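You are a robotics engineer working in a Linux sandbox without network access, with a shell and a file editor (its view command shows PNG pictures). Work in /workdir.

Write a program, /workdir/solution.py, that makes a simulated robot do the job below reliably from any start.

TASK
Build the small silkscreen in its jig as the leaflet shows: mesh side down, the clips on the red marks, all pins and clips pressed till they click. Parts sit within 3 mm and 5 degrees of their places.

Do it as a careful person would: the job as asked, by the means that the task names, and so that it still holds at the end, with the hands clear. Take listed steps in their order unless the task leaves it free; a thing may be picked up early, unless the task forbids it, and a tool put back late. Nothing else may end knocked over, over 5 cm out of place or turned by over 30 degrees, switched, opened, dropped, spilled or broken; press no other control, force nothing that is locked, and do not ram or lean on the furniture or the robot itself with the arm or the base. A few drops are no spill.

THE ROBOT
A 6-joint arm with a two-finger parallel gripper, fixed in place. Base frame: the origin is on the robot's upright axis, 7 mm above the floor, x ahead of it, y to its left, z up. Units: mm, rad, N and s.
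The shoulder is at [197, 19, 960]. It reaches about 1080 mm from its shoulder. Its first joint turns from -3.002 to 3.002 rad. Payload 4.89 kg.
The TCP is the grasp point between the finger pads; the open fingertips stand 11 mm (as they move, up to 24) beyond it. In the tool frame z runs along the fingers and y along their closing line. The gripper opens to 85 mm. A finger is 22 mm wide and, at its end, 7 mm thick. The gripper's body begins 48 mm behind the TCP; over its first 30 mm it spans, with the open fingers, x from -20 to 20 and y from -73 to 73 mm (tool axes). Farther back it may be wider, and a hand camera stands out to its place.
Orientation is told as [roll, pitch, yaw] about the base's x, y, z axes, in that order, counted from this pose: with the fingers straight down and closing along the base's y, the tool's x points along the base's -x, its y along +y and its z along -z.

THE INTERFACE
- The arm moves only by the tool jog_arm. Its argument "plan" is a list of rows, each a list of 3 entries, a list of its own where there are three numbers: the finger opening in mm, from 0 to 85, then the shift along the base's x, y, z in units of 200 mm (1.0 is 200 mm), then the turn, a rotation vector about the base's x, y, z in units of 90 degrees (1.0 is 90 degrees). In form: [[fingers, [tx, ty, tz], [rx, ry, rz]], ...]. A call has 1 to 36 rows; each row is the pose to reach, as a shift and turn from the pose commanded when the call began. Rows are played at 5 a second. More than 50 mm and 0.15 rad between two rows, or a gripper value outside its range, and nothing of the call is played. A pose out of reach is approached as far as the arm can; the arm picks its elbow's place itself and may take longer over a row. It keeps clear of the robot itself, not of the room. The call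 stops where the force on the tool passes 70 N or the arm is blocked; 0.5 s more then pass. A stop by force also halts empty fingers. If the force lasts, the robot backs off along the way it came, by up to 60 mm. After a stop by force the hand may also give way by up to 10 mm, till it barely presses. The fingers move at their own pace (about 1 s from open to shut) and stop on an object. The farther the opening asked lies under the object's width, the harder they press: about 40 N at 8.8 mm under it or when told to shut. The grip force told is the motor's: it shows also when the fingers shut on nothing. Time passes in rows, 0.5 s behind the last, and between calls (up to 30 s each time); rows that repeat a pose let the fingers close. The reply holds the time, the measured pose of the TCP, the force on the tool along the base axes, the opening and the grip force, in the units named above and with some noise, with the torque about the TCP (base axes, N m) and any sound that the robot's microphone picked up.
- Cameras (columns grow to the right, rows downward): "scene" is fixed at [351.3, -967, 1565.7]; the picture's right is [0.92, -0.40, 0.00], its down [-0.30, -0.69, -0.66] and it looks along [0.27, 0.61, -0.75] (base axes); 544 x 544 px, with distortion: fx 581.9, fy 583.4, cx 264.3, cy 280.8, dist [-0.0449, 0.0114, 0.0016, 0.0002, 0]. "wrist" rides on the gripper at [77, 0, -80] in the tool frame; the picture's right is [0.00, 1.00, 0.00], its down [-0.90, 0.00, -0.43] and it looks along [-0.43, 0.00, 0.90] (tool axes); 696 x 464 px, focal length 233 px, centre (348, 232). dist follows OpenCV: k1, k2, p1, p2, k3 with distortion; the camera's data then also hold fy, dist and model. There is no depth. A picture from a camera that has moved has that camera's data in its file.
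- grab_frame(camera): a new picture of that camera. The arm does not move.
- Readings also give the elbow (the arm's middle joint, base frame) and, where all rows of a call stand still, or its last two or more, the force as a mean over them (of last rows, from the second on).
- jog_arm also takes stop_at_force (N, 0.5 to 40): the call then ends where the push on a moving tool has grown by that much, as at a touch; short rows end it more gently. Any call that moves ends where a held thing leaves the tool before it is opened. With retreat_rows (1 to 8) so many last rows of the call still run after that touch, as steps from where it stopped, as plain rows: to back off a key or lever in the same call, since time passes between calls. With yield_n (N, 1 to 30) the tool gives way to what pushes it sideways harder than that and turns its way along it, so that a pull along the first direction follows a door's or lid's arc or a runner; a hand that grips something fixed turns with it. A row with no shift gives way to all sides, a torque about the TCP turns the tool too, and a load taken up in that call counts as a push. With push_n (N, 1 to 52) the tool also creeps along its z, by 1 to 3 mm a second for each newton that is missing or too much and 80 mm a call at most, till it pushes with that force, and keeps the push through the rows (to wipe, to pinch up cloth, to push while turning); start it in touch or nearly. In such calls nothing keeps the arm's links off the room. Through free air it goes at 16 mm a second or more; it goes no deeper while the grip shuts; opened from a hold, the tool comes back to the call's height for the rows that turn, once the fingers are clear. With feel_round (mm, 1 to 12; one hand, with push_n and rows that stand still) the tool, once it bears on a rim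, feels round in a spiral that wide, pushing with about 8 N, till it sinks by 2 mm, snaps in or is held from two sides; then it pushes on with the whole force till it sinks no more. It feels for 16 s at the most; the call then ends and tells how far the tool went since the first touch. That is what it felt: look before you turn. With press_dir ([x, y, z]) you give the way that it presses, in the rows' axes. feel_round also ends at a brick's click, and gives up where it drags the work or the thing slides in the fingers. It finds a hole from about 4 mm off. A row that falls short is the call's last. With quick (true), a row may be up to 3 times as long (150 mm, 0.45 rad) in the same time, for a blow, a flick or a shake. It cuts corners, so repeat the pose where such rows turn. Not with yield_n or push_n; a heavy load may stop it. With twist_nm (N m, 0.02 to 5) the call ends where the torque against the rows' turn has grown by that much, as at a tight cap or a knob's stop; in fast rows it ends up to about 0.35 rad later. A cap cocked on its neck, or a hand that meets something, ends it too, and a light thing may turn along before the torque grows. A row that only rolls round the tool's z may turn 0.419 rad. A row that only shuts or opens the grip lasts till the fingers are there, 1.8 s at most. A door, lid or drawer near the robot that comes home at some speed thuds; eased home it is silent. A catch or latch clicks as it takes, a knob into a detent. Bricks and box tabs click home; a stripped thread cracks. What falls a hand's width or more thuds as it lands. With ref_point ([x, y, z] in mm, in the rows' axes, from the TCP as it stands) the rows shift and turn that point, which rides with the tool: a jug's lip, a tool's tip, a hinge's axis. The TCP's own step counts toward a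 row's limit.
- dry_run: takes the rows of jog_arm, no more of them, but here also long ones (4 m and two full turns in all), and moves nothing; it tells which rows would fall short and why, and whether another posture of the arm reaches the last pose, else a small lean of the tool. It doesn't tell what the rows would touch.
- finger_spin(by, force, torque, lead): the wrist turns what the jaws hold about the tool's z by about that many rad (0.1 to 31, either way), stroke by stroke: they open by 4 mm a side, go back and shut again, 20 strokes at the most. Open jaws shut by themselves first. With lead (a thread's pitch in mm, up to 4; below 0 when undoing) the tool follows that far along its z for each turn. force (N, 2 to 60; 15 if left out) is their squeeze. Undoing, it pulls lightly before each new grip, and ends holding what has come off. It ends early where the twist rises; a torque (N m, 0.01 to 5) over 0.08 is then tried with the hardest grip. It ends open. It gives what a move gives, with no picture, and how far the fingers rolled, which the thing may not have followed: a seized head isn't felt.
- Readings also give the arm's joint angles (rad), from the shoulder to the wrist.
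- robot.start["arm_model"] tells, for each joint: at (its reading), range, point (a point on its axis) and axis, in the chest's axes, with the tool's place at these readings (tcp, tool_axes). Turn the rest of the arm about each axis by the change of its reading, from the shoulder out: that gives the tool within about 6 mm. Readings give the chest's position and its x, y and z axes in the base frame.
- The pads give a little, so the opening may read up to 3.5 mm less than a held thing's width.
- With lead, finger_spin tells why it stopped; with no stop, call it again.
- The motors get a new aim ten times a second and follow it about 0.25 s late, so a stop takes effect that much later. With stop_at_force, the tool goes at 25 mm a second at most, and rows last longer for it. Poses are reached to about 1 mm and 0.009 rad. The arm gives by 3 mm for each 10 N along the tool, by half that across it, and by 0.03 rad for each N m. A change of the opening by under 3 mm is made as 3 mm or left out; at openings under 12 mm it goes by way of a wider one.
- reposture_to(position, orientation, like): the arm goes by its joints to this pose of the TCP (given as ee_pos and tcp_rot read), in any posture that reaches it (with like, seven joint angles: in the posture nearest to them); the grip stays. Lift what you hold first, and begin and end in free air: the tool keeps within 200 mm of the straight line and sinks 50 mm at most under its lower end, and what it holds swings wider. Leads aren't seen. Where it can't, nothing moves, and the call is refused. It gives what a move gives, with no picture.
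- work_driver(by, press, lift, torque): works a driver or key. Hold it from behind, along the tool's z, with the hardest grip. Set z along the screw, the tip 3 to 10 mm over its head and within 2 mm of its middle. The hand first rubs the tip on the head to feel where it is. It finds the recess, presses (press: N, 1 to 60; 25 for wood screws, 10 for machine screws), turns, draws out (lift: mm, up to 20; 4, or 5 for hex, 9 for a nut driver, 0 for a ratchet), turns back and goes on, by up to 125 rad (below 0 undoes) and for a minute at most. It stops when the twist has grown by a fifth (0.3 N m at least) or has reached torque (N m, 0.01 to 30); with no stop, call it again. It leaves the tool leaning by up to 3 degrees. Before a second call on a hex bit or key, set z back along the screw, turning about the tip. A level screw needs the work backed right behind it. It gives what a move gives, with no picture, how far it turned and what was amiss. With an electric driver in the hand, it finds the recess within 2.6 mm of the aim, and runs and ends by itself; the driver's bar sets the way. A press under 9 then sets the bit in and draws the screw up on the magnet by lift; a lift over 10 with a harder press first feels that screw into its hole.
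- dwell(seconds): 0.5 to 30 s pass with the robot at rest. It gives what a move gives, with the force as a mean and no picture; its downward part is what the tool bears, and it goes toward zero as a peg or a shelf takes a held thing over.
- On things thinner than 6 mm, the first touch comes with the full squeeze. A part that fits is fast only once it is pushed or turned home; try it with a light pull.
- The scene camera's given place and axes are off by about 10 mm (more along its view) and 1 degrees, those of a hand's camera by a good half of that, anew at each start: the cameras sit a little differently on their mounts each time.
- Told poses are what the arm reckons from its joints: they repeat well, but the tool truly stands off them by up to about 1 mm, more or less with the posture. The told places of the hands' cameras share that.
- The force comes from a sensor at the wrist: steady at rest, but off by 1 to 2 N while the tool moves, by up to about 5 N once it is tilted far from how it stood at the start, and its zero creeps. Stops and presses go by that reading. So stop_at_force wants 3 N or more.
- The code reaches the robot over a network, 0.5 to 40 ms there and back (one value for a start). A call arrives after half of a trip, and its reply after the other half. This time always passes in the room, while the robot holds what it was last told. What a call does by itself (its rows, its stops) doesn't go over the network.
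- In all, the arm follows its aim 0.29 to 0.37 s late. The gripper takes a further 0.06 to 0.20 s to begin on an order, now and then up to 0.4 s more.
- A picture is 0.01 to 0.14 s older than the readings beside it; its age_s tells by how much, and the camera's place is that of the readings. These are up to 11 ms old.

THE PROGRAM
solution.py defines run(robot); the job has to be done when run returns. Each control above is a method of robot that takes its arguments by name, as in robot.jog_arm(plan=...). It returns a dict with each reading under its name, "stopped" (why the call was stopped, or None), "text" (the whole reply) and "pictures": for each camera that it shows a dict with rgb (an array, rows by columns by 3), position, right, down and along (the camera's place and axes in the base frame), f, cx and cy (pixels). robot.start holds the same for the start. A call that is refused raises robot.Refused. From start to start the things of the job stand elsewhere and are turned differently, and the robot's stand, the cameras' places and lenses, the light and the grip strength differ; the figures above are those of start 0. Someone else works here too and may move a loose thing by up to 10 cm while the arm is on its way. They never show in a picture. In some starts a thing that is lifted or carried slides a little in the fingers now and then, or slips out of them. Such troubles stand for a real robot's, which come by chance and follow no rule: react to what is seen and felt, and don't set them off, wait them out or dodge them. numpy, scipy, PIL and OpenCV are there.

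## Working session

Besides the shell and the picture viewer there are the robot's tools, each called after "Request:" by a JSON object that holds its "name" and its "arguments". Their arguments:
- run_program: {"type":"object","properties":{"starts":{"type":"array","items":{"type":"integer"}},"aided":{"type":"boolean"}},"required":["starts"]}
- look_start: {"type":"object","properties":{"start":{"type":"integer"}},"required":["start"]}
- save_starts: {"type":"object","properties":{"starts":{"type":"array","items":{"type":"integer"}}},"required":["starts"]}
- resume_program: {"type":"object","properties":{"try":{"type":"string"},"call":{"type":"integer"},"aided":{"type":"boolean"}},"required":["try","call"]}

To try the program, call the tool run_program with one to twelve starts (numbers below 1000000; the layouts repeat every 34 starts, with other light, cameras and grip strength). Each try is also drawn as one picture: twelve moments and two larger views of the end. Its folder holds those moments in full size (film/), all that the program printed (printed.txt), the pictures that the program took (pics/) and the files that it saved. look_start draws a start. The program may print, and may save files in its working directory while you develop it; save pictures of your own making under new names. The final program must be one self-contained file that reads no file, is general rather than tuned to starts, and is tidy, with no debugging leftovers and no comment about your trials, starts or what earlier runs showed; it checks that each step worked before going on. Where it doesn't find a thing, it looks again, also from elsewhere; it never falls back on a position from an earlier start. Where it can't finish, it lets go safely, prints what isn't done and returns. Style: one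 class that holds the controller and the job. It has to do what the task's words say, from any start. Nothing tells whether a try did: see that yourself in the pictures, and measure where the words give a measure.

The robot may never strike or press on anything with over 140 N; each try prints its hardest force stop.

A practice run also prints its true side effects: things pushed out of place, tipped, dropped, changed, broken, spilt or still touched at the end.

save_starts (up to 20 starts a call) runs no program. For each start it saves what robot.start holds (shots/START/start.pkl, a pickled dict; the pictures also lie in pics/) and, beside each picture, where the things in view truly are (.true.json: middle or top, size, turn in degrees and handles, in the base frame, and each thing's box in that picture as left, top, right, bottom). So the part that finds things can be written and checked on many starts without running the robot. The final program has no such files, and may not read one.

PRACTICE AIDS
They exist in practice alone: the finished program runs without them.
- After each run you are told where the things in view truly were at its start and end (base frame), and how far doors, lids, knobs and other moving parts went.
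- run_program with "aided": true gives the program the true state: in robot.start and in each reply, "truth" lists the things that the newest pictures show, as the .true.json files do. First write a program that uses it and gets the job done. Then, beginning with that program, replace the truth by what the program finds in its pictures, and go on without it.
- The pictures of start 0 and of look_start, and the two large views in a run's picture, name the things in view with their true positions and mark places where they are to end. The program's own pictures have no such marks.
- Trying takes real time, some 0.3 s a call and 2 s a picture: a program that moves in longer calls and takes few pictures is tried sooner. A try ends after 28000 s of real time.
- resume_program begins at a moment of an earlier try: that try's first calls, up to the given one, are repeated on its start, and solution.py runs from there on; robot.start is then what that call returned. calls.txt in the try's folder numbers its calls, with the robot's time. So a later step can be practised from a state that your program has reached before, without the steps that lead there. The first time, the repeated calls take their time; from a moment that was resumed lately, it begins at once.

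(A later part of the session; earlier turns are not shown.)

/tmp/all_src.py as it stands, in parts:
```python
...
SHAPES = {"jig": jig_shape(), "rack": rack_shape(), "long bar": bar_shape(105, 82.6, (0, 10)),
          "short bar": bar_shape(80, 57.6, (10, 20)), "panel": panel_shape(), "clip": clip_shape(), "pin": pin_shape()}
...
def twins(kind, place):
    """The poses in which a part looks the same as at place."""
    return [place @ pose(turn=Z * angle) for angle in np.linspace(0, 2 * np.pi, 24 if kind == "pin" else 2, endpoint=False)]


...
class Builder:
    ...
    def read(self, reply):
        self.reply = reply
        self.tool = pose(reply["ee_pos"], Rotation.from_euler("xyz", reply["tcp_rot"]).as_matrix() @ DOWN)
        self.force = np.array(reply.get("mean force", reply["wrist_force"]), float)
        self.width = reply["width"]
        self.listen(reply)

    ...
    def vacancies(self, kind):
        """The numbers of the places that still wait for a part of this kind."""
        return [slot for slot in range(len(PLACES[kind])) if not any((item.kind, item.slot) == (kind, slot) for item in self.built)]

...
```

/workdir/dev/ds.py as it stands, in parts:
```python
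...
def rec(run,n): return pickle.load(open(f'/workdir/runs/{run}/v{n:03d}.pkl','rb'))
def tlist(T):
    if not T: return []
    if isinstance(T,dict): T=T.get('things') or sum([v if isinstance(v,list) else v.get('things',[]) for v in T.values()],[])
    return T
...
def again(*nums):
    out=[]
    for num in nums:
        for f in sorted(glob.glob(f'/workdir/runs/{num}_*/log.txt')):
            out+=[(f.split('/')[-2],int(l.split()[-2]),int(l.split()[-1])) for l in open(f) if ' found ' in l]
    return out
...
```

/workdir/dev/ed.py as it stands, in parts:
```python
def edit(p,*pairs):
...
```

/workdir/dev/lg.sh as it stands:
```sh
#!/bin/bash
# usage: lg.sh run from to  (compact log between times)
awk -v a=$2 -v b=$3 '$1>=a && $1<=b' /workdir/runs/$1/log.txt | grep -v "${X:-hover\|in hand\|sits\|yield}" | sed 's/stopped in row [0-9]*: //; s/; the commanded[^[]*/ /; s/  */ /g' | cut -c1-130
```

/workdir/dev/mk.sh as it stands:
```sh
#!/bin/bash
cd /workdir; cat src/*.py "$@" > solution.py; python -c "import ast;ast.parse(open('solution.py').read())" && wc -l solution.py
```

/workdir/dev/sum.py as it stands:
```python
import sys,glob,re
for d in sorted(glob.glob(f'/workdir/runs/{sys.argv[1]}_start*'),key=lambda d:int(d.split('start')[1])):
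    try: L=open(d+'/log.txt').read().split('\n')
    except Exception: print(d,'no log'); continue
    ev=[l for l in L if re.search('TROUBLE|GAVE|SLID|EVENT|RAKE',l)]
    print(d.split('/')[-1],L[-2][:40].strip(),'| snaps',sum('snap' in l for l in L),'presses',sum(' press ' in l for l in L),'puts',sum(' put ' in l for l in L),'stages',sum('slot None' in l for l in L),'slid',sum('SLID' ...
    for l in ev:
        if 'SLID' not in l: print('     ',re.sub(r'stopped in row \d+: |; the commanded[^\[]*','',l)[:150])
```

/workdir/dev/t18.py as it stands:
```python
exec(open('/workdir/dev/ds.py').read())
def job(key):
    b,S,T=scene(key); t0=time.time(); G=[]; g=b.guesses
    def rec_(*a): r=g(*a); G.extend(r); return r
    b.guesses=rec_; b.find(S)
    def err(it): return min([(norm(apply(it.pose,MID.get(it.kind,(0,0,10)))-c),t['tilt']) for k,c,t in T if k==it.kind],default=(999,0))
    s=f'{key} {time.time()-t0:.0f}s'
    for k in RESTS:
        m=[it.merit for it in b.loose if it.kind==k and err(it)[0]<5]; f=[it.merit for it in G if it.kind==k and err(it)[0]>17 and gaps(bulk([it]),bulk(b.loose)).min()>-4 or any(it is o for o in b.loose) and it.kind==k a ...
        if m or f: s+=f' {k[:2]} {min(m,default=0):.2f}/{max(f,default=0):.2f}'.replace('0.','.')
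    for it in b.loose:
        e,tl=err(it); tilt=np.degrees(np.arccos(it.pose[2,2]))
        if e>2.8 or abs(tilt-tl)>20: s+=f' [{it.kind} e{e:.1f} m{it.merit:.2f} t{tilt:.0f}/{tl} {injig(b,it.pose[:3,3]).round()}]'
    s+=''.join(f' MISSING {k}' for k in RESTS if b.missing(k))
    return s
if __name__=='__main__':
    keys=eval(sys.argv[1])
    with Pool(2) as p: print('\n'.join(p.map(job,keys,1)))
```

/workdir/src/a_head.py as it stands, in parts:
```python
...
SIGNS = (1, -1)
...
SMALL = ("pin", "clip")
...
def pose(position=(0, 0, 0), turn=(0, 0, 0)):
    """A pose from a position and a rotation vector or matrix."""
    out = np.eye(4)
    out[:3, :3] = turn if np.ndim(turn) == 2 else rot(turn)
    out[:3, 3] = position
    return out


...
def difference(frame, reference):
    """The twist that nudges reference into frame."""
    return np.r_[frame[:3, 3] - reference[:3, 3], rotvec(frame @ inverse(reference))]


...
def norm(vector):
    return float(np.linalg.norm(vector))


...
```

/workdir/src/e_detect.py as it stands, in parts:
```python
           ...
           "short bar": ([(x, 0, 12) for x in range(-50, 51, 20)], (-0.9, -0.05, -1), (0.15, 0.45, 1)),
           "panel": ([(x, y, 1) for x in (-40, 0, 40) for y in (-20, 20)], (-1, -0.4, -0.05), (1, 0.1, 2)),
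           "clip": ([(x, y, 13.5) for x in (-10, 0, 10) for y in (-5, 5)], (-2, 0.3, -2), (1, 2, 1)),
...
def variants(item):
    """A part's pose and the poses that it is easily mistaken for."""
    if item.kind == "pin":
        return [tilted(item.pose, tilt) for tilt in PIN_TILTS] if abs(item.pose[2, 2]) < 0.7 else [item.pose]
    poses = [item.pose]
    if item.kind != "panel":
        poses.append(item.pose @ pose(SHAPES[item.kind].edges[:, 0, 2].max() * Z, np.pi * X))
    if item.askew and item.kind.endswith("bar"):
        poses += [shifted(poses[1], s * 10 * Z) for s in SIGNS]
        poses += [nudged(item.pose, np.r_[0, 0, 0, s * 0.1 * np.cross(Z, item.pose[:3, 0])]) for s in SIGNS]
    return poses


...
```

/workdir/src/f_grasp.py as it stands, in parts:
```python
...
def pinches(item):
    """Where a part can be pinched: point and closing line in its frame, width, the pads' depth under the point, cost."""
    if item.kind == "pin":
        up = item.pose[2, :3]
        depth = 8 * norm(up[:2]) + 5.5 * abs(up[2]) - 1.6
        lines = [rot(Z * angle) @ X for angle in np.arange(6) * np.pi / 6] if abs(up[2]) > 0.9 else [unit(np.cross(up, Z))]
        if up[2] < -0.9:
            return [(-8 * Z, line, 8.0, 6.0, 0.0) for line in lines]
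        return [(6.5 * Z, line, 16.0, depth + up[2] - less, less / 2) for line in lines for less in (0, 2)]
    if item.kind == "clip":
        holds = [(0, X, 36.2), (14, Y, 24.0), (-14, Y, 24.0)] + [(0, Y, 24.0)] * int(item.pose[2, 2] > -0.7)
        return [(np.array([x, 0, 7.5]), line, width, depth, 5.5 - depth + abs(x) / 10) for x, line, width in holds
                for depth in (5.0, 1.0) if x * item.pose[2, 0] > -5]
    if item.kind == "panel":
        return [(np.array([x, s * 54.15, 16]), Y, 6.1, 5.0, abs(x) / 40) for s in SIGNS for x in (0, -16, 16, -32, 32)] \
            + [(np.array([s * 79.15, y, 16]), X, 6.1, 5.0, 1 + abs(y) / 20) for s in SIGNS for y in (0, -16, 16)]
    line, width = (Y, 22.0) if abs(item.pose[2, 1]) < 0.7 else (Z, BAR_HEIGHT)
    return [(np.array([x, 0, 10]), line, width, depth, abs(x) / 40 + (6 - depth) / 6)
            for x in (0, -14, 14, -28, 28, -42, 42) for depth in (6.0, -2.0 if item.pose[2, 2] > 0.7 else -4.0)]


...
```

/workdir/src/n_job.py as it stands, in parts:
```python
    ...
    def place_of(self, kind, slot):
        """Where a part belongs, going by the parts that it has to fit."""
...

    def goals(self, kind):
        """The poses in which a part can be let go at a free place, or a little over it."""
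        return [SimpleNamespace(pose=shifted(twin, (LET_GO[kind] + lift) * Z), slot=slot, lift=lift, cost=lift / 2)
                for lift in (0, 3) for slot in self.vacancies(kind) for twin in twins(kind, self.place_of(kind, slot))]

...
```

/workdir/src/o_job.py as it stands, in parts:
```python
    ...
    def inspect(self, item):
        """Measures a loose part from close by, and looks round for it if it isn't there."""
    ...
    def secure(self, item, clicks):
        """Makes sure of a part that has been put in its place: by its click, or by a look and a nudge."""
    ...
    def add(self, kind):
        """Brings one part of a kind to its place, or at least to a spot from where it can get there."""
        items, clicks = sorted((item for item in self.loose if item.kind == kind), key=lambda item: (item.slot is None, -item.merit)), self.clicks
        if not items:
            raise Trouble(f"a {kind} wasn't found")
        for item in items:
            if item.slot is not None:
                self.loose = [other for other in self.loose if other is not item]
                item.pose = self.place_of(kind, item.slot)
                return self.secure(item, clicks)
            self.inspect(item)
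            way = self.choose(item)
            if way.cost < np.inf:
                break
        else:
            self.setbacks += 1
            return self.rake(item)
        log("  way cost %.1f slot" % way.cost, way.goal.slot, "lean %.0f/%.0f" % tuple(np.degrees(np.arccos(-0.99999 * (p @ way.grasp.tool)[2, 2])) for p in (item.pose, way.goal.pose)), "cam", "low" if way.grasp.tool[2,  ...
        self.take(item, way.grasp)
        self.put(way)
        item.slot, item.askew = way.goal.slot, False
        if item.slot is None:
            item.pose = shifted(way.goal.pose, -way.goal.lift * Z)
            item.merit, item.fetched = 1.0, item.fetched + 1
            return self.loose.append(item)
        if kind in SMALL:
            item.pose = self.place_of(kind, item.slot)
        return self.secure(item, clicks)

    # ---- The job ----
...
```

```bash
cd /workdir && python - <<'EOF'
exec(open('/workdir/dev/ed.py').read())
edit('e_detect.py',
('''    poses = [item.pose]
    if item.kind != "panel":
        poses.append(item.pose @ pose(SHAPES[item.kind].edges[:, 0, 2].max() * Z, np.pi * X))
''','''    if item.kind == "panel":
        return [item.pose] + [item.pose @ pose(s * 6 * axis) for s in SIGNS for axis in (X, Y)]
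    poses = [item.pose, item.pose @ pose(SHAPES[item.kind].edges[:, 0, 2].max() * Z, np.pi * X)]
'''),
('(-1, -0.4, -0.05), (1, 0.1, 2)','(-1, -0.4, 0.07), (1, 0.1, 2)'))
edit('n_job.py',
('''    def goals(self, kind):''','''    def slot_under(self, item):
        """The free place into which a bar or the panel has fallen, if any."""
        for slot in [] if item.kind in SMALL else self.vacancies(item.kind):
            offs = [difference(item.pose, twin) for twin in twins(item.kind, self.place_of(item.kind, slot))]
            if any(norm(off[:2]) < 2.5 and off[2] < (4.0 if item.kind == "panel" else 1.5) and norm(off[3:]) < 0.07 for off in offs):
                return slot
        return None

    def goals(self, kind):'''))
edit('o_job.py',
('''            if item.slot is not None:
                self.loose = [other for other in self.loose if other is not item]
                item.pose = self.place_of(kind, item.slot)
                return self.secure(item, clicks)
            self.inspect(item)
''','''            if item.slot is None:
                self.inspect(item)
                item.slot = self.slot_under(item)
            if item.slot is not None:
                self.loose = [other for other in self.loose if other is not item]
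                item.pose = self.place_of(kind, item.slot)
                return self.secure(item, clicks)
'''))
EOF
timeout 550 python dev/t18.py "[('030_start121',92,106),('030_start121',109,123),('030_start121',124,138),('030_start121',139,153),('030_start121',154,168),('030_start121',169,183)]"; dev/lg.sh 030_start122 380 560 | cut -c1-200; dev/lg.sh 030_start123 490 830 | cut -c1-200
```

```text
('030_start121', 92, 106) 27s pa .87/.23 cl .58/.13
('030_start121', 109, 123) 27s pa .87/.23 cl .69/.15
('030_start121', 124, 138) 24s pa .86/.23 cl .67/.16
('030_start121', 139, 153) 24s pa .85/.15 cl .65/.16
('030_start121', 154, 168) 25s pa .90/.24 cl .68/.15
('030_start121', 169, 183) 24s pa .88/.27 cl .68/.17
 381 put (0, 0) short 1.2 [1.4 0.1 2.6]
 393 press 11 N touch 5.7 end [-0.79 -0.48 -0.5 ] [0.03 0.93] lean 0.0 snap
 402 inspect pin [55, 56] merit 0.45 tilt 80.6 [ 250.55 -107.82 -2. ] T [-0.5 -0.1 1. ] tilt 76/81
 402 round merit 0.46 tilt 76.5 [ 250.49 -109.3 -1.31] T [0.5 0.1 0.5] tilt 76/76
 402 way cost 3.9 slot 2 lean 41/35 cam high 22 32
 422 shut short 0.3 15.6 51.8
 437 put (0, 0) short 0.3 [-0.8 0. 1.4]
 450 press 24 N touch 6.8 end [ 0.16 -0.11 -0.4 ] [0.74 0. ] lean 0.0 snap
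 460 inspect pin [59, 60] merit 0.40 tilt 106.5 [132.4 40.27 1.47] T [ 0.2 -0.9 -0. ] tilt 104/106
 460 round merit 0.45 tilt 102.4 [132.81 40.26 0.48] T [ 0.5 -0.4 1.2] tilt 104/102
 460 TROUBLE a pin can't be reached None [122.88 55.77 62.42]
 531 hole 0 [76, 77] merit 0.02 [ 1.25 -0.19 6.14 -0. -0.03]
 531 found pa 0.61 cl 0.55 cl 0.53 pi 0.43 cl 0.46 cl 0.43 missing [] 61 75
 539 inspect pin [78, 79] merit 0.37 tilt 107.7 [132.34 40.41 1.64] T [ 0. -1. -0.3] tilt 104/108
 539 round merit 0.40 tilt 105.9 [132.47 40.33 0.72] T [ 0.2 -0.8 0.7] tilt 104/106
 539 way cost 8.4 slot None lean 0/14 cam high 35 35 ROUGH
 555 shut short 0.2 18.5 52.0
 497 put (0, 0) short -1.2 [ 2.3 -0.4 1.7]
 510 EVENT the force on the tool passed its limit at 70 N (the readings are from af heard: snap [-0.8 0.8 1.5]
 510 press 2 N touch 6.6 end [-0.76 1.05 -0.6 ] [-0.77 -0.31] lean 0.0 snap
 554 inspect panel [75, 76] merit 0.75 tilt 0.1 [213.17 30.85 -8.72] T [ 0.5 -0.3 0.6] tilt 0/0
 554 way cost 1.6 slot 0 lean 11/12 cam low 22 22
 567 shut short -0.4 5.9 40.1
 580 put (0, 0) short -1.0 [ 0.1 1.5 -0.3]
 600 inspect clip [81, 82] merit 0.81 tilt 0.8 [ 196.16 -102.48 -9.01] T [0.5 0. 0.6] tilt 0/1
 600 way cost 0.5 slot 0 lean 0/1 cam low 52 52
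 611 shut short -0.0 36.4 40.3
 619 put (0, 0) short 0.8 [-0.2 2. 4.6]
 630 press 22 N touch 1.5 end [-0.29 0.12 -0.2 ] [ 2.44 -0.47] lean 0.0 snap
 640 inspect clip [85, 86] merit 0.45 tilt 1.1 [317.38 -36.34 -8.74] T [0.4 0.1 0.4] tilt 0/1
 640 round merit 0.44 tilt 1.2 [317.37 -36.35 -8.8 ] T [0.5 0.1 0.4] tilt 0/1
 640 TROUBLE a clip isn't where it was None [288.35 -41.41 56.62]
 677 found cl 0.68 cl 0.57 cl 0.53 missing [] 87 101
 686 inspect clip [102, 103] merit 0.80 tilt 0.2 [ 120.77 -108.93 -8.68] T [-0.2 -0.7 0.3] tilt 0/0
 686 way cost 0.6 slot 2 lean 11/11 cam low 52 52
 697 shut short -0.2 36.4 40.9
 705 put (0, 0) short 0.9 [0.9 2.8 3.8]
 718 press 33 N touch 1.6 end [-0.17 0.26 -0.3 ] [1.76 2.59] lean 0.0 snap
 728 inspect clip [106, 107] merit 0.76 tilt 0.6 [ 10.53 -231.27 -8.15] T [ 0.1 -0.1 -0.2] tilt 0/1
 728 way cost 1.0 slot 1 lean 0/1 cam high 52 52
 729 TROUBLE a clip was moved None [ 10.42 -231.06 56.92]
 760 found cl 0.63 cl 0.53 missing [] 109 123
 770 inspect clip [124, 125] merit 0.78 tilt 0.4 [ 78.85 -217.71 -9.05] T [0.1 0.2 0.7] tilt 0/0
 770 way cost 1.1 slot 1 lean 11/11 cam high 52 52
 781 shut short -0.5 36.4 40.4
 790 put (0, 0) short 0.6 [0.4 2.5 3.8]
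 801 press 24 N touch 1.5 end [ 0.28 0.29 -0.2 ] [-4.75 4.96] lean 0.0 snap
 811 inspect clip [128, 129] merit 0.45 tilt 1.3 [317.2 -35.71 -8.77] T [-0.2 -0. 0.4] tilt 0/1
 811 round merit 0.45 tilt 1.4 [317.18 -35.69 -8.77] T [-0.2 -0. 0.4] tilt 0/1
 811 TROUBLE a clip isn't where it was None [288.11 -42.03 56.02]
```

```bash
cd /workdir && cat > dev/t41.py <<'EOF'
exec(open('/workdir/dev/ds.py').read())
out=[]
for key in again(*['%03d'%k for k in range(14,31)]):
    if key[1]<8: continue
    try: T=[t for n in range(key[1],key[2]+1,2) for t in tlist(rec(key[0],n)['truth'])]; j=rec(key[0],key[2])['world'][0][1]
    except Exception as e: continue
    odd={(t['name'][:5],t['tilt'],round(t['centre'][2]-j[2,3])) for t in T if 'bar' in t['name'] and (t['tilt']>2)}
    if odd: out.append(key); print(key,odd)
print(out)
EOF
timeout 500 python dev/t41.py | cut -c1-400 | tail -30
```

```text
Traceback (most recent call last):
  File "/workdir/dev/t41.py", line 3, in <module>
    for key in again(*['%03d'%k for k in range(14,31)]):
               ~~~~~^^^^^^^^^^^^^^^^^^^^^^^^^^^^^^^^^^^
  File "<string>", line 37, in again
ValueError: invalid literal for int() with base 10: '20.33'
```

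```bash
cd /workdir && sed -i "s/if ' found ' in l\]/if ' found ' in l and l.split()[-2].isdigit() and l.split()[-1].isdigit()]/" dev/ds.py && timeout 500 python dev/t41.py | cut -c1-700 | tail -30
```

```text
('020_start3', 49, 63) {('short', 90, 2)}
('021_start29', 19, 33) {('long ', 180, 1)}
('021_start29', 46, 60) {('long ', 180, 10)}
('021_start29', 67, 81) {('long ', 173, 11)}
('021_start29', 94, 108) {('long ', 173, 11)}
('021_start29', 111, 125) {('long ', 173, 11)}
('021_start29', 128, 142) {('long ', 173, 11)}
('021_start29', 145, 159) {('long ', 173, 11)}
('028_start94', 24, 38) {('long ', 3, 15)}
('028_start94', 42, 56) {('long ', 3, 15)}
('028_start94', 60, 74) {('long ', 3, 15)}
('028_start94', 78, 92) {('long ', 3, 15)}
('028_start94', 96, 110) {('long ', 3, 15)}
('028_start94', 119, 133) {('long ', 3, 15)}
('028_start94', 142, 156) {('long ', 3, 15)}
[('020_start3', 49, 63), ('021_start29', 19, 33), ('021_start29', 46, 60), ('021_start29', 67, 81), ('021_start29', 94, 108), ('021_start29', 111, 125), ('021_start29', 128, 142), ('021_start29', 145, 159), ('028_start94', 24, 38), ('028_start94', 42, 56), ('028_start94', 60, 74), ('028_start94', 78, 92), ('028_start94', 96, 110), ('028_start94', 119, 133), ('028_start94', 142, 156)]
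```

```bash
cd /workdir && timeout 570 python dev/t18.py "[('020_start3', 49, 63), ('021_start29', 19, 33), ('021_start29', 46, 60), ('021_start29', 67, 81), ('021_start29', 94, 108), ('021_start29', 111, 125),('028_start94', 24, 38), ('028_start94', 42, 56)]" | cut -c1-330
```

```text
('020_start3', 49, 63) 69s pa .85/.00 sh .74/.28 cl .65/.14 pi .48/.10 [panel e2.8 m0.85 t0/0 [223.  37.  -8.]] [clip e2.9 m0.77 t0/0 [231. -61. -10.]]
('021_start29', 19, 33) 64s pa .92/.00 lo .82/.27 sh .82/.00 cl .68/.15 pi .52/.22
('021_start29', 46, 60) 65s pa .90/.00 lo .80/.33 sh .83/.13 cl .69/.15 pi .58/.19
('021_start29', 67, 81) 69s pa .91/.00 lo .83/.25 sh .77/.13 cl .68/.15 pi .68/.18
('021_start29', 94, 108) 67s pa .90/.00 lo .78/.31 sh .76/.10 cl .65/.14 pi .69/.16
('021_start29', 111, 125) 69s pa .92/.00 lo .89/.30 sh .80/.12 cl .61/.14 pi .66/.10
('028_start94', 24, 38) 68s lo .00/.35 sh .00/.24 cl .00/.15 pi .00/.18 [panel e6.2 m0.87 t0/0 [221.  25.  -8.]] [long bar e6.4 m0.90 t0/0 [-200.   -1.   -8.]] [short bar e5.7 m0.88 t0/0 [-324. -228.   -9.]] [short bar e5.6 m0.83 t0/0 [-232. -154.   -9.]] [clip e5.4 m0.73 t1/0 [ 178. -147.   -9.]] [clip e5.6 m0.73 t0/0 [  83. -2
('028_start94', 42, 56) 69s lo .00/.26 sh .00/.13 cl .00/.18 pi .00/.18 [panel e6.5 m0.87 t0/0 [221.  25.  -8.]] [long bar e6.1 m0.83 t0/0 [-200.   -0.   -9.]] [short bar e5.8 m0.85 t0/0 [-324. -228.   -9.]] [short bar e5.6 m0.82 t0/0 [-232. -154.   -9.]] [clip e5.4 m0.74 t1/0 [ 178. -147.   -8.]] [clip e5.8 m0.71 t1/0 [ 300. -1
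```

```bash
cd /workdir && dev/mk.sh dev/log.py
```

```text
1601 solution.py
```

Request:
{"name": "run_program", "arguments": {"starts": [121,128,130,131,132,133,134,135,143,145,146,149], "aided": true}}

```text
start 121: the program ran to its end; ended at 820 s after 457 calls; force stops 0; side effects: none; picture: runs/031_start121/film.png
truly, at the start (base frame, mm): long frame bar middle [623.0, -475.0, 741.0], turned -5.0 degrees; short frame bar middle [424.0, -402.0, 741.0], turned -86.0 degrees; long frame bar middle [628.0, -410.0, 741.0], turned -1.0 degrees; short frame bar middle [472.0, -413.0, 741.0], turned -93.0 degrees; yellow mesh panel middle [593.0, -862.0, 741.0], turned -71.0 degrees; corner pin middle [473.0, -850.0, 738.0], turned 20.0 degrees; corner pin middle [395.0, -861.0, 739.0], turned -122.0 degrees; corner pin middle [636.0, -322.0, 738.0], turned 90.0 degrees; corner pin middle [400.0, -580.0, 738.0], turned 32.0 degrees; red frame clip middle [479.0, -769.0, 738.0], turned -180.0 degrees; red frame clip middle [489.0, -700.0, 738.0], turned 13.0 degrees; red frame clip middle [409.0, -922.0, 738.0], turned 65.0 degrees; red frame clip middle [398.0, -771.0, 738.0], turned -174.0 degrees
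truly, at the end (base frame, mm): long frame bar middle [686.0, -629.0, 750.0], turned 89.0 degrees; short frame bar middle [619.0, -533.0, 750.0], turned -1.0 degrees; long frame bar middle [548.0, -626.0, 750.0], turned 89.0 degrees; short frame bar middle [615.0, -722.0, 750.0], turned -1.0 degrees; yellow mesh panel middle [617.0, -628.0, 750.0], turned -91.0 degrees; corner pin middle [688.0, -535.0, 756.0], turned 48.0 degrees; corner pin middle [550.0, -532.0, 756.0], turned 123.0 degrees; corner pin middle [684.0, -723.0, 756.0], turned 89.0 degrees; corner pin middle [546.0, -720.0, 756.0], turned -153.0 degrees; red frame clip middle [552.0, -587.0, 756.0], turned -91.0 degrees; red frame clip middle [683.0, -589.0, 756.0], turned 89.0 degrees; red frame clip middle [681.0, -669.0, 756.0], turned 89.0 degrees; red frame clip middle [550.0, -667.0, 756.0], turned -91.0 degrees; silkscreen leaflet middle [882.0, -661.0, 863.0], turned -103.0 degrees; worn rubber middle [618.0, -1018.0, 735.0], turned -1.0 degrees
The silkscreen is built.

start 128: the program ran to its end; ended at 751 s after 404 calls; force stops 0; side effects: none; picture: runs/031_start128/film.png
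truly, at the start (base frame, mm): long frame bar middle [753.0, -300.0, 745.0], turned 8.0 degrees; short frame bar middle [520.0, -136.0, 745.0], turned 116.0 degrees; long frame bar middle [756.0, -244.0, 745.0], turned 4.0 degrees; short frame bar middle [600.0, -223.0, 745.0], turned -81.0 degrees; yellow mesh panel middle [811.0, -663.0, 746.0], turned 1.0 degrees; corner pin middle [549.0, -403.0, 742.0], turned 146.0 degrees; corner pin middle [867.0, -159.0, 743.0], turned 110.0 degrees; corner pin middle [550.0, -362.0, 742.0], turned 79.0 degrees; corner pin middle [623.0, -336.0, 742.0], turned -100.0 degrees; red frame clip middle [595.0, -757.0, 743.0], turned 74.0 degrees; red frame clip middle [635.0, -631.0, 743.0], turned 105.0 degrees; red frame clip middle [559.0, -542.0, 743.0], turned 1.0 degrees; red frame clip middle [600.0, -686.0, 743.0], turned -131.0 degrees; brass thumb nut middle [617.0, 79.0, 743.0], turned -86.0 degrees
truly, at the end (base frame, mm): long frame bar middle [838.0, -438.0, 755.0], turned 94.0 degrees; short frame bar middle [776.0, -537.0, 754.0], turned 4.0 degrees; long frame bar middle [701.0, -448.0, 755.0], turned -86.0 degrees; short frame bar middle [762.0, -349.0, 754.0], turned 4.0 degrees; yellow mesh panel middle [769.0, -442.0, 755.0], turned -86.0 degrees; corner pin middle [845.0, -532.0, 761.0], turned 118.0 degrees; corner pin middle [694.0, -354.0, 761.0], turned 130.0 degrees; corner pin middle [832.0, -344.0, 761.0], turned 64.0 degrees; corner pin middle [707.0, -542.0, 761.0], turned -129.0 degrees; red frame clip middle [707.0, -487.0, 760.0], turned 94.0 degrees; red frame clip middle [832.0, -398.0, 760.0], turned 94.0 degrees; red frame clip middle [838.0, -477.0, 760.0], turned -86.0 degrees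; red frame clip middle [701.0, -407.0, 760.0], turned -86.0 degrees; silkscreen leaflet middle [1036.0, -424.0, 868.0], turned -75.0 degrees
The silkscreen is built.

start 130: the program ran to its end; ended at 1041 s after 555 calls; force stops 0; side effects: none; picture: runs/031_start130/film.png
truly, at the start (base frame, mm): long frame bar middle [625.0, -402.0, 745.0], turned -5.0 degrees; short frame bar middle [443.0, -330.0, 745.0], turned 87.0 degrees; long frame bar middle [646.0, -273.0, 745.0], turned -162.0 degrees; short frame bar middle [491.0, -326.0, 745.0], turned -89.0 degrees; yellow mesh panel middle [667.0, -756.0, 745.0], turned 8.0 degrees; corner pin middle [515.0, -635.0, 742.0], turned 24.0 degrees; corner pin middle [514.0, -459.0, 743.0], turned 133.0 degrees; corner pin middle [497.0, -686.0, 742.0], turned -32.0 degrees; corner pin middle [499.0, -747.0, 742.0], turned 135.0 degrees; red frame clip middle [419.0, -677.0, 743.0], turned 102.0 degrees; red frame clip middle [408.0, -495.0, 743.0], turned 96.0 degrees; red frame clip middle [621.0, -880.0, 743.0], turned -100.0 degrees; red frame clip middle [421.0, -771.0, 743.0], turned -7.0 degrees
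truly, at the end (base frame, mm): long frame bar middle [699.0, -557.0, 754.0], turned -91.0 degrees; short frame bar middle [629.0, -650.0, 754.0], turned -1.0 degrees; long frame bar middle [561.0, -555.0, 754.0], turned 89.0 degrees; short frame bar middle [632.0, -462.0, 754.0], turned -1.0 degrees; yellow mesh panel middle [629.0, -556.0, 754.0], turned 89.0 degrees; corner pin middle [560.0, -649.0, 761.0], turned -138.0 degrees; corner pin middle [563.0, -461.0, 761.0], turned 124.0 degrees; corner pin middle [700.0, -463.0, 761.0], turned 45.0 degrees; corner pin middle [698.0, -651.0, 761.0], turned 67.0 degrees; red frame clip middle [696.0, -517.0, 760.0], turned 89.0 degrees; red frame clip middle [695.0, -597.0, 760.0], turned -91.0 degrees; red frame clip middle [564.0, -515.0, 760.0], turned -90.0 degrees; red frame clip middle [563.0, -595.0, 760.0], turned -91.0 degrees; silkscreen leaflet middle [902.0, -503.0, 868.0], turned -83.0 degrees; worn rubber middle [634.0, -947.0, 740.0], turned -1.0 degrees
The silkscreen is built.

start 131: the program ran to its end; ended at 796 s after 469 calls; force stops 0; side effects: none; picture: runs/031_start131/film.png
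truly, at the start (base frame, mm): long frame bar middle [725.0, -342.0, 751.0], turned -4.0 degrees; short frame bar middle [546.0, -293.0, 751.0], turned -88.0 degrees; long frame bar middle [744.0, -291.0, 751.0], turned 0.0 degrees; short frame bar middle [590.0, -272.0, 751.0], turned -89.0 degrees; yellow mesh panel middle [803.0, -717.0, 751.0], turned -91.0 degrees; corner pin middle [771.0, -199.0, 748.0], turned -154.0 degrees; corner pin middle [519.0, -561.0, 749.0], turned 107.0 degrees; corner pin middle [528.0, -467.0, 748.0], turned 27.0 degrees; corner pin middle [709.0, -745.0, 748.0], turned 17.0 degrees; red frame clip middle [545.0, -655.0, 748.0], turned -141.0 degrees; red frame clip middle [692.0, -676.0, 748.0], turned -150.0 degrees; red frame clip middle [629.0, -656.0, 748.0], turned 177.0 degrees; red frame clip middle [606.0, -593.0, 748.0], turned -111.0 degrees; brass thumb nut middle [612.0, 35.0, 748.0], turned -89.0 degrees; green pilot lens middle [684.0, 68.0, 766.0], turned -89.0 degrees; brass thumb nut middle [611.0, 91.0, 748.0], turned -89.0 degrees
truly, at the end (base frame, mm): long frame bar middle [668.0, -496.0, 760.0], turned -89.0 degrees; short frame bar middle [738.0, -589.0, 760.0], turned 1.0 degrees; long frame bar middle [806.0, -494.0, 760.0], turned 91.0 degrees; short frame bar middle [735.0, -401.0, 760.0], turned 1.0 degrees; yellow mesh panel middle [736.0, -494.0, 760.0], turned -89.0 degrees; corner pin middle [804.0, -400.0, 766.0], turned 68.0 degrees; corner pin middle [666.0, -402.0, 766.0], turned 144.0 degrees; corner pin middle [669.0, -590.0, 766.0], turned -133.0 degrees; corner pin middle [807.0, -588.0, 767.0], turned 117.0 degrees; red frame clip middle [801.0, -453.0, 765.0], turned 91.0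 degrees; red frame clip middle [802.0, -533.0, 765.0], turned 91.0 degrees; red frame clip middle [670.0, -455.0, 765.0], turned -89.0 degrees; red frame clip middle [671.0, -535.0, 765.0], turned 91.0 degrees; silkscreen leaflet middle [977.0, -407.0, 873.0], turned -87.0 degrees; worn rubber middle [753.0, -885.0, 745.0], turned 1.0 degrees
The silkscreen is built.

start 132: the program ran to its end; ended at 840 s after 468 calls; force stops 0; side effects: none; picture: runs/031_start132/film.png
truly, at the start (base frame, mm): long frame bar middle [584.0, -314.0, 750.0], turned -1.0 degrees; short frame bar middle [387.0, -167.0, 750.0], turned 98.0 degrees; long frame bar middle [603.0, -227.0, 750.0], turned 20.0 degrees; short frame bar middle [449.0, -265.0, 750.0], turned -89.0 degrees; yellow mesh panel middle [671.0, -723.0, 750.0], turned -178.0 degrees; corner pin middle [381.0, -284.0, 747.0], turned -130.0 degrees; corner pin middle [503.0, -700.0, 748.0], turned 172.0 degrees; corner pin middle [394.0, -592.0, 747.0], turned -3.0 degrees; corner pin middle [466.0, -779.0, 747.0], turned 134.0 degrees; red frame clip middle [408.0, -732.0, 747.0], turned 68.0 degrees; red frame clip middle [443.0, -548.0, 747.0], turned 167.0 degrees; red frame clip middle [506.0, -628.0, 747.0], turned 53.0 degrees; red frame clip middle [455.0, -414.0, 747.0], turned 110.0 degrees
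truly, at the end (base frame, mm): long frame bar middle [639.0, -492.0, 759.0], turned -93.0 degrees; short frame bar middle [575.0, -395.0, 759.0], turned 177.0 degrees; long frame bar middle [501.0, -486.0, 759.0], turned -93.0 degrees; short frame bar middle [565.0, -583.0, 759.0], turned -3.0 degrees; yellow mesh panel middle [570.0, -489.0, 759.0], turned 87.0 degrees; corner pin middle [496.0, -580.0, 765.0], turned -144.0 degrees; corner pin middle [643.0, -398.0, 765.0], turned 53.0 degrees; corner pin middle [505.0, -392.0, 765.0], turned 132.0 degrees; corner pin middle [634.0, -586.0, 765.0], turned 95.0 degrees; red frame clip middle [638.0, -452.0, 765.0], turned 87.0 degrees; red frame clip middle [503.0, -526.0, 765.0], turned 87.0 degrees; red frame clip middle [634.0, -532.0, 765.0], turned 87.0 degrees; red frame clip middle [507.0, -446.0, 765.0], turned -93.0 degrees; silkscreen leaflet middle [831.0, -404.0, 873.0], turned -99.0 degrees
The silkscreen is built.

start 133: the program ran to its end; ended at 875 s after 480 calls; force stops 0; side effects: none; picture: runs/031_start133/film.png
truly, at the start (base frame, mm): long frame bar middle [204.0, 609.0, 755.0], turned 95.0 degrees; short frame bar middle [144.0, 440.0, 755.0], turned -6.0 degrees; long frame bar middle [165.0, 596.0, 755.0], turned 96.0 degrees; short frame bar middle [102.0, 560.0, 755.0], turned 102.0 degrees; yellow mesh panel middle [619.0, 757.0, 755.0], turned -74.0 degrees; corner pin middle [405.0, 420.0, 752.0], turned -141.0 degrees; corner pin middle [558.0, 411.0, 753.0], turned -116.0 degrees; corner pin middle [237.0, 600.0, 753.0], turned 176.0 degrees; corner pin middle [321.0, 725.0, 752.0], turned 159.0 degrees; red frame clip middle [229.0,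 385.0, 753.0], turned 54.0 degrees; red frame clip middle [636.0, 572.0, 753.0], turned -38.0 degrees; red frame clip middle [538.0, 551.0, 753.0], turned 70.0 degrees; red frame clip middle [613.0, 473.0, 753.0], turned -115.0 degrees; green pilot lens middle [-188.0, 522.0, 771.0], turned 5.0 degrees; brass thumb nut middle [-150.0, 453.0, 753.0], turned 5.0 degrees; framed glass middle [-93.0, 669.0, 751.0], turned 95.0 degrees
truly, at the end (base frame, mm): long frame bar middle [362.0, 686.0, 764.0], turned 6.0 degrees; short frame bar middle [275.0, 609.0, 764.0], turned -85.0 degrees; long frame bar middle [375.0, 549.0, 764.0], turned 5.0 degrees; short frame bar middle [462.0, 627.0, 764.0], turned 95.0 degrees; yellow mesh panel middle [368.0, 618.0, 764.0], turned -174.0 degrees; corner pin middle [455.0, 695.0, 771.0], turned 162.0 degrees; corner pin middle [468.0, 558.0, 771.0], turned -52.0 degrees; corner pin middle [281.0, 540.0, 771.0], turned -138.0 degrees; corner pin middle [268.0, 677.0, 771.0], turned 137.0 degrees; red frame clip middle [335.0, 549.0, 770.0], turned 6.0 degrees; red frame clip middle [322.0, 679.0, 770.0], turned 6.0 degrees; red frame clip middle [414.0, 556.0, 770.0], turned -175.0 degrees; red frame clip middle [402.0, 687.0, 770.0], turned 6.0 degrees; silkscreen leaflet middle [293.0, 881.0, 878.0], turned -3.0 degrees
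The silkscreen is built.

start 134: the program ran to its end; ended at 856 s after 494 calls; force stops 0; side effects: none; picture: runs/031_start134/film.png
truly, at the start (base frame, mm): long frame bar middle [586.0, -422.0, 757.0], turned -7.0 degrees; short frame bar middle [401.0, -442.0, 757.0], turned 95.0 degrees; long frame bar middle [719.0, -327.0, 757.0], turned 176.0 degrees; short frame bar middle [582.0, -269.0, 757.0], turned 82.0 degrees; yellow mesh panel middle [613.0, -869.0, 757.0], turned 90.0 degrees; corner pin middle [392.0, -627.0, 753.0], turned -117.0 degrees; corner pin middle [458.0, -307.0, 755.0], turned -177.0 degrees; corner pin middle [424.0, -787.0, 753.0], turned 125.0 degrees; corner pin middle [372.0, -782.0, 753.0], turned 67.0 degrees; red frame clip middle [521.0, -745.0, 754.0], turned 166.0 degrees; red frame clip middle [468.0, -875.0, 754.0], turned -101.0 degrees; red frame clip middle [406.0, -694.0, 754.0], turned 44.0 degrees; red frame clip middle [394.0, -862.0, 754.0], turned 115.0 degrees
truly, at the end (base frame, mm): long frame bar middle [680.0, -611.0, 766.0], turned -96.0 degrees; short frame bar middle [623.0, -510.0, 766.0], turned 174.0 degrees; long frame bar middle [543.0, -596.0, 766.0], turned 84.0 degrees; short frame bar middle [601.0, -697.0, 766.0], turned -6.0 degrees; yellow mesh panel middle [611.0, -603.0, 766.0], turned 84.0 degrees; corner pin middle [670.0, -705.0, 772.0], turned 138.0 degrees; corner pin middle [691.0, -518.0, 772.0], turned 46.0 degrees; corner pin middle [532.0, -690.0, 772.0], turned -133.0 degrees; corner pin middle [554.0, -503.0, 772.0], turned 110.0 degrees; red frame clip middle [550.0, -556.0, 771.0], turned -96.0 degrees; red frame clip middle [672.0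, -650.0, 771.0], turned -97.0 degrees; red frame clip middle [681.0, -571.0, 771.0], turned 83.0 degrees; red frame clip middle [542.0, -636.0, 771.0], turned 83.0 degrees; silkscreen leaflet middle [849.0, -627.0, 879.0], turned -95.0 degrees; worn rubber middle [578.0, -994.0, 751.0], turned -6.0 degrees
The silkscreen is built.

start 135: the program ran to its end; ended at 948 s after 501 calls; force stops 0; side effects: none; picture: runs/031_start135/film.png
truly, at the start (base frame, mm): long frame bar middle [533.0, -441.0, 742.0], turned -12.0 degrees; short frame bar middle [382.0, -313.0, 742.0], turned -117.0 degrees; long frame bar middle [586.0, -367.0, 742.0], turned -17.0 degrees; short frame bar middle [629.0, -303.0, 742.0], turned 174.0 degrees; yellow mesh panel middle [566.0, -841.0, 743.0], turned 81.0 degrees; corner pin middle [544.0, -737.0, 739.0], turned 166.0 degrees; corner pin middle [339.0, -878.0, 740.0], turned 118.0 degrees; corner pin middle [432.0, -855.0, 739.0], turned 25.0 degrees; corner pin middle [421.0, -553.0, 739.0], turned -140.0 degrees; red frame clip middle [464.0, -766.0, 740.0], turned 56.0 degrees; red frame clip middle [385.0, -760.0, 740.0], turned -34.0 degrees; red frame clip middle [325.0, -503.0, 740.0], turned 37.0 degrees; red frame clip middle [343.0, -641.0, 740.0], turned 138.0 degrees; framed glass middle [692.0, -151.0, 738.0], turned -6.0 degrees; brass thumb nut middle [491.0, -53.0, 740.0], turned -96.0 degrees; green pilot lens middle [566.0, -29.0, 758.0], turned -96.0 degrees
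truly, at the end (base frame, mm): long frame bar middle [483.0, -587.0, 752.0], turned -96.0 degrees; short frame bar middle [543.0, -687.0, 751.0], turned 175.0 degrees; long frame bar middle [621.0, -600.0, 752.0], turned -96.0 degrees; short frame bar middle [561.0, -500.0, 751.0], turned 174.0 degrees; yellow mesh panel middle [552.0, -593.0, 752.0], turned 85.0 degrees; corner pin middle [612.0, -694.0, 758.0], turned -171.0 degrees; corner pin middle [630.0, -507.0, 758.0], turned 50.0 degrees; corner pin middle [493.0, -493.0, 758.0], turned 112.0 degrees; corner pin middle [474.0, -680.0, 758.0], turned -162.0 degrees; red frame clip middle [483.0, -627.0, 757.0], turned 85.0 degrees; red frame clip middle [621.0, -559.0, 757.0], turned -95.0 degrees; red frame clip middle [613.0, -639.0, 757.0], turned -95.0 degrees; red frame clip middle [490.0, -547.0, 757.0], turned 85.0 degrees; silkscreen leaflet middle [816.0, -682.0, 865.0], turned -86.0 degrees; worn rubber middle [523.0, -984.0, 737.0], turned -6.0 degrees
The silkscreen is built.

start 143: the program ran to its end; ended at 874 s after 500 calls; force stops 0; side effects: none; picture: runs/031_start143/film.png
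truly, at the start (base frame, mm): long frame bar middle [613.0, 206.0, 744.0], turned 176.0 degrees; short frame bar middle [545.0, 350.0, 744.0], turned -69.0 degrees; long frame bar middle [768.0, 269.0, 744.0], turned 7.0 degrees; short frame bar middle [826.0, 342.0, 744.0], turned 172.0 degrees; yellow mesh panel middle [760.0, -148.0, 744.0], turned 3.0 degrees; corner pin middle [642.0, 174.0, 749.0], turned 164.0 degrees; corner pin middle [617.0, 56.0, 742.0], turned -114.0 degrees; corner pin middle [857.0, -37.0, 742.0], turned -4.0 degrees; corner pin middle [550.0, 143.0, 741.0], turned -133.0 degrees; red frame clip middle [635.0, -235.0, 742.0], turned -75.0 degrees; red frame clip middle [550.0, -113.0, 742.0], turned 20.0 degrees; red frame clip middle [529.0, 56.0, 742.0], turned 33.0 degrees; red frame clip middle [786.0, -273.0, 742.0], turned -3.0 degrees; new rubber middle [567.0, -394.0, 739.0], turned -92.0 degrees; worn rubber middle [745.0, -341.0, 739.0], turned -2.0 degrees
truly, at the end (base frame, mm): long frame bar middle [677.0, 52.0, 753.0], turned 88.0 degrees; short frame bar middle [743.0, -44.0, 753.0], turned -2.0 degrees; long frame bar middle [816.0, 48.0, 753.0], turned -92.0 degrees; short frame bar middle [749.0, 144.0, 753.0], turned 178.0 degrees; yellow mesh panel middle [746.0, 50.0, 753.0], turned 88.0 degrees; corner pin middle [812.0, -46.0, 760.0], turned 107.0 degrees; corner pin middle [680.0, 146.0, 760.0], turned 155.0 degrees; corner pin middle [819.0, 142.0, 760.0], turned 67.0 degrees; corner pin middle [675.0, -42.0, 760.0], turned -154.0 degrees; red frame clip middle [810.0, 8.0, 759.0], turned -92.0 degrees; red frame clip middle [682.0, 92.0, 759.0], turned -92.0 degrees; red frame clip middle [679.0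, 12.0, 759.0], turned 89.0 degrees; red frame clip middle [813.0, 88.0, 759.0], turned 88.0 degrees; silkscreen leaflet middle [1031.0, -19.0, 867.0], turned -88.0 degrees; worn rubber middle [745.0, -341.0, 739.0], turned -2.0 degrees; new rubber middle [567.0, -394.0, 739.0], turned -92.0 degrees
The silkscreen is built.

start 145: the program ran to its end; ended at 655 s after 388 calls; force stops 0; side effects: none; picture: runs/031_start145/film.png
truly, at the start (base frame, mm): long frame bar middle [674.0, -381.0, 750.0], turned 8.0 degrees; short frame bar middle [470.0, -319.0, 750.0], turned -89.0 degrees; long frame bar middle [723.0, -280.0, 750.0], turned 168.0 degrees; short frame bar middle [536.0, -332.0, 750.0], turned -90.0 degrees; yellow mesh panel middle [691.0, -738.0, 750.0], turned -179.0 degrees; corner pin middle [504.0, -728.0, 747.0], turned -39.0 degrees; corner pin middle [419.0, -320.0, 748.0], turned -155.0 degrees; corner pin middle [517.0, -532.0, 748.0], turned 21.0 degrees; corner pin middle [434.0, -688.0, 747.0], turned -162.0 degrees; red frame clip middle [428.0, -516.0, 748.0], turned -74.0 degrees; red frame clip middle [555.0, -730.0, 748.0], turned 157.0 degrees; red frame clip middle [458.0, -848.0, 748.0], turned -139.0 degrees; red frame clip middle [529.0, -620.0, 748.0], turned 4.0 degrees
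truly, at the end (base frame, mm): long frame bar middle [722.0, -555.0, 759.0], turned -92.0 degrees; short frame bar middle [657.0, -458.0, 759.0], turned -2.0 degrees; long frame bar middle [584.0, -549.0, 759.0], turned 88.0 degrees; short frame bar middle [649.0, -646.0, 759.0], turned -2.0 degrees; yellow mesh panel middle [653.0, -552.0, 759.0], turned 88.0 degrees; corner pin middle [588.0, -455.0, 766.0], turned 131.0 degrees; corner pin middle [726.0, -461.0, 766.0], turned 53.0 degrees; corner pin middle [718.0, -648.0, 766.0], turned -71.0 degrees; corner pin middle [580.0, -643.0, 766.0], turned -137.0 degrees; red frame clip middle [586.0, -589.0, 765.0], turned -92.0 degrees; red frame clip middle [720.0, -514.0, 765.0], turned 89.0 degrees; red frame clip middle [589.0, -509.0, 765.0], turned -92.0 degrees; red frame clip middle [717.0, -594.0, 765.0], turned 88.0 degrees; silkscreen leaflet middle [934.0, -623.0, 873.0], turned -99.0 degrees
The silkscreen is built.

start 146: the program ran to its end; ended at 711 s after 408 calls; force stops 0; side effects: none; picture: runs/031_start146/film.png
truly, at the start (base frame, mm): long frame bar middle [709.0, -331.0, 744.0], turned 3.0 degrees; short frame bar middle [660.0, -185.0, 744.0], turned -171.0 degrees; long frame bar middle [689.0, -280.0, 744.0], turned 5.0 degrees; short frame bar middle [538.0, -293.0, 744.0], turned -96.0 degrees; yellow mesh panel middle [717.0, -714.0, 744.0], turned -14.0 degrees; corner pin middle [486.0, -537.0, 741.0], turned -165.0 degrees; corner pin middle [589.0, -247.0, 742.0], turned -91.0 degrees; corner pin middle [567.0, -743.0, 741.0], turned -68.0 degrees; corner pin middle [736.0, -231.0, 741.0], turned -47.0 degrees; red frame clip middle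 [490.0, -674.0, 741.0], turned 138.0 degrees; red frame clip middle [569.0, -641.0, 741.0], turned -14.0 degrees; red frame clip middle [579.0, -440.0, 741.0], turned -86.0 degrees; red frame clip middle [581.0, -519.0, 741.0], turned -34.0 degrees; brass thumb nut middle [541.0, 24.0, 741.0], turned -85.0 degrees; green pilot lens middle [611.0, 60.0, 759.0], turned -85.0 degrees; framed glass middle [757.0, -36.0, 740.0], turned 5.0 degrees
truly, at the end (base frame, mm): long frame bar middle [769.0, -491.0, 753.0], turned 95.0 degrees; short frame bar middle [692.0, -403.0, 753.0], turned -175.0 degrees; long frame bar middle [631.0, -503.0, 753.0], turned -85.0 degrees; short frame bar middle [708.0, -591.0, 753.0], turned -175.0 degrees; yellow mesh panel middle [700.0, -496.0, 753.0], turned -85.0 degrees; corner pin middle [777.0, -585.0, 759.0], turned 161.0 degrees; corner pin middle [623.0, -409.0, 759.0], turned 140.0 degrees; corner pin middle [761.0, -397.0, 759.0], turned 50.0 degrees; corner pin middle [640.0, -597.0, 759.0], turned -133.0 degrees; red frame clip middle [638.0, -542.0, 758.0], turned 95.0 degrees; red frame clip middle [769.0, -531.0, 758.0], turned -85.0 degrees; red frame clip middle [631.0, -462.0, 758.0], turned 95.0 degrees; red frame clip middle [762.0, -451.0, 758.0], turned -85.0 degrees; silkscreen leaflet middle [953.0, -574.0, 866.0], turned -78.0 degrees
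The silkscreen is built.

start 149: the program ran to its end; ended at 704 s after 391 calls; force stops 0; side effects: none; picture: runs/031_start149/film.png
truly, at the start (base frame, mm): long frame bar middle [283.0, 552.0, 755.0], turned 89.0 degrees; short frame bar middle [418.0, 324.0, 755.0], turned 162.0 degrees; long frame bar middle [231.0, 553.0, 755.0], turned 89.0 degrees; short frame bar middle [220.0, 385.0, 755.0], turned -162.0 degrees; yellow mesh panel middle [716.0, 532.0, 756.0], turned -79.0 degrees; corner pin middle [567.0, 388.0, 752.0], turned 54.0 degrees; corner pin middle [303.0, 597.0, 754.0], turned -176.0 degrees; corner pin middle [151.0, 587.0, 752.0], turned 133.0 degrees; corner pin middle [508.0, 427.0, 752.0], turned 66.0 degrees; red frame clip middle [625.0, 402.0, 753.0], turned 10.0 degrees; red frame clip middle [376.0, 426.0, 753.0], turned 105.0 degrees; red frame clip middle [740.0, 370.0, 753.0], turned -163.0 degrees; red frame clip middle [619.0, 323.0, 753.0], turned 151.0 degrees; new rubber middle [894.0, 365.0, 750.0], turned -1.0 degrees; worn rubber middle [838.0, 542.0, 750.0], turned 89.0 degrees
truly, at the end (base frame, mm): long frame bar middle [446.0, 472.0, 765.0], turned -1.0 degrees; short frame bar middle [353.0, 543.0, 764.0], turned 89.0 degrees; long frame bar middle [449.0, 610.0, 765.0], turned -1.0 degrees; short frame bar middle [541.0, 539.0, 764.0], turned -91.0 degrees; yellow mesh panel middle [448.0, 540.0, 765.0], turned 179.0 degrees; corner pin middle [540.0, 470.0, 771.0], turned -45.0 degrees; corner pin middle [352.0, 474.0, 771.0], turned 107.0 degrees; corner pin middle [355.0, 612.0, 771.0], turned 134.0 degrees; corner pin middle [543.0, 607.0, 771.0], turned -121.0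 degrees; red frame clip middle [489.0, 605.0, 770.0], turned -1.0 degrees; red frame clip middle [407.0, 475.0, 770.0], turned 179.0 degrees; red frame clip middle [487.0, 474.0, 770.0], turned 179.0 degrees; red frame clip middle [409.0, 607.0, 770.0], turned 179.0 degrees; silkscreen leaflet middle [425.0, 816.0, 878.0], turned 2.0 degrees
The silkscreen is built.
```

```bash
cd /workdir && python dev/sum.py 031 | cut -c1-170; grep -h "inspect panel" -A6 runs/031_start121/log.txt | cut -c1-170
```

```text
031_start121 820 DONE | snaps 8 presses 8 puts 15 stages 2 slid 0
        83 TROUBLE stopped on the way the held thing left the tool[-113.01  -15.96   74.62]
031_start128 751 DONE | snaps 8 presses 8 puts 14 stages 1 slid 1
031_start130 1041 DONE | snaps 8 presses 9 puts 17 stages 4 slid 2
       181 TROUBLE stopped on the way the held thing left the tool[-77.14 -75.01  73.42]
       291 TROUBLE a short bar wasn't found None [ 44.93  -0.07 120.32]
031_start131 796 DONE | snaps 8 presses 8 puts 14 stages 1 slid 0
       188 TROUBLE a short bar was moved None [-207.   -187.16   60.42]
       476   RAKE [-17.07  16.59   1.9 ] the force on the tool changed by as much as was asked
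031_start132 840 DONE | snaps 8 presses 8 puts 18 stages 5 slid 0
031_start133 875 DONE | snaps 8 presses 8 puts 18 stages 3 slid 2
       478 TROUBLE a pin isn't where it was None [-180.17 -110.88   61.32]
031_start134 856 DONE | snaps 8 presses 8 puts 17 stages 4 slid 2
       731 TROUBLE stopped on the way the held thing left the tool[-73.65 -67.19  80.72]
031_start135 948 DONE | snaps 8 presses 8 puts 19 stages 5 slid 0
       701 TROUBLE a clip isn't where it was None [ 172.22 -166.03   61.32]
031_start143 874 DONE | snaps 8 presses 8 puts 16 stages 4 slid 1
       239 TROUBLE stopped on the way the held thing left the tool[-282.3  -141.12   44.92]
031_start145 655 DONE | snaps 8 presses 8 puts 14 stages 1 slid 0
031_start146 711 DONE | snaps 8 presses 8 puts 17 stages 1 slid 0
031_start149 704 DONE | snaps 8 presses 8 puts 14 stages 1 slid 0
 613 inspect panel [89, 90] merit 0.01 tilt 0.9 [234.56 -11.84  -7.98] T [59.2 -8.6 -1. ] tilt 0/1
 613   round merit 0.91 tilt 0.2 [241.34  47.2   -7.99] T [ 0.3 -0.5 -1. ] tilt 0/0
 629 inspect panel [91, 92] merit 0.86 tilt 0.2 [241.1   47.26  -8.03] T [ 0.2 -0.8 -1. ] tilt 0/0
 629   way cost 3.5 slot 0 lean 34/34 cam high 22 22
 632   hover 93 [0.1  0.12 0.05] support 0.90
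 637   shut short 0.3 5.9 42.7
 640   in hand 94 [0.02 0.64 0.15] 0.00 sure 0.85 w 5.9 T [-0.5 -0.3 -0.8] tilt 0/0
 643   put (0, 0) short -0.6 [ 0.5  1.  -1.6]
 655   sits [95, 96] [0.7  0.55 0.77] [0.55 0.23 1.32 1.  ] support 0.84
```

```bash
cd /workdir && dev/lg.sh 031_start130 160 420 | cut -c1-190; timeout 400 python dev/t18.py "[k for k in again('031') if k[0].endswith('130') and k[1]>8]" | cut -c1-400
```

```text
 170 inspect short bar [28, 29] merit 0.79 tilt 0.1 [-228.55 -142.36 -9.17] T [ 0.3 0.4 -0.2] tilt 0/0
 170 way cost 0.7 slot 0 lean 0/0 cam low 38 38
 178 shut short -0.2 21.9 45.7
 181 TROUBLE stopped on the way the held thing left the tool [-77.14 -75.01 73.42]
 254 found pa 0.60 sh 0.66 cl 0.65 cl 0.61 cl 0.51 pi 0.74 pi 0.56 pi 0.50 pi 0.50 cl 0.34 missing ['short bar'] 31 45
 263 inspect short bar [50, 51] merit 0.75 tilt 0.4 [-223.94 -189.79 -9.32] T [-0.2 0.4 -0.1] tilt 0/0
 263 way cost 0.2 slot 0 lean 0/0 cam low 38 38
 271 shut short 0.3 21.9 45.5
 279 put (0, 0) short -0.2 [-1.3 0.7 3.2]
 291 TROUBLE a short bar wasn't found None [ 44.93 -0.07 120.32]
 376 found pa 0.64 cl 0.56 cl 0.50 pi 0.69 pi 0.59 pi 0.51 pi 0.41 sh 0.75 cl 0.44 cl 0.43 missing [] 56 70
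 385 inspect short bar [77, 78] merit 0.78 tilt 84.6 [-140.31 -96.38 17.08] T [-0.3 0.9 -0.4] tilt 86/85
 385 way cost 12.5 slot None lean 13/56 cam low 36 30
 404 shut short -0.3 20.0 45.8
 413 put (0, 0) short -0.7 [2.8 0.7 3.7]
('031_start130', 31, 45) 84s pa .60/.00 sh .66/.27 cl .34/.22 pi .50/.22 MISSING short bar
('031_start130', 56, 70) 85s pa .64/.00 sh .75/.33 cl .43/.24 pi .41/.17
```

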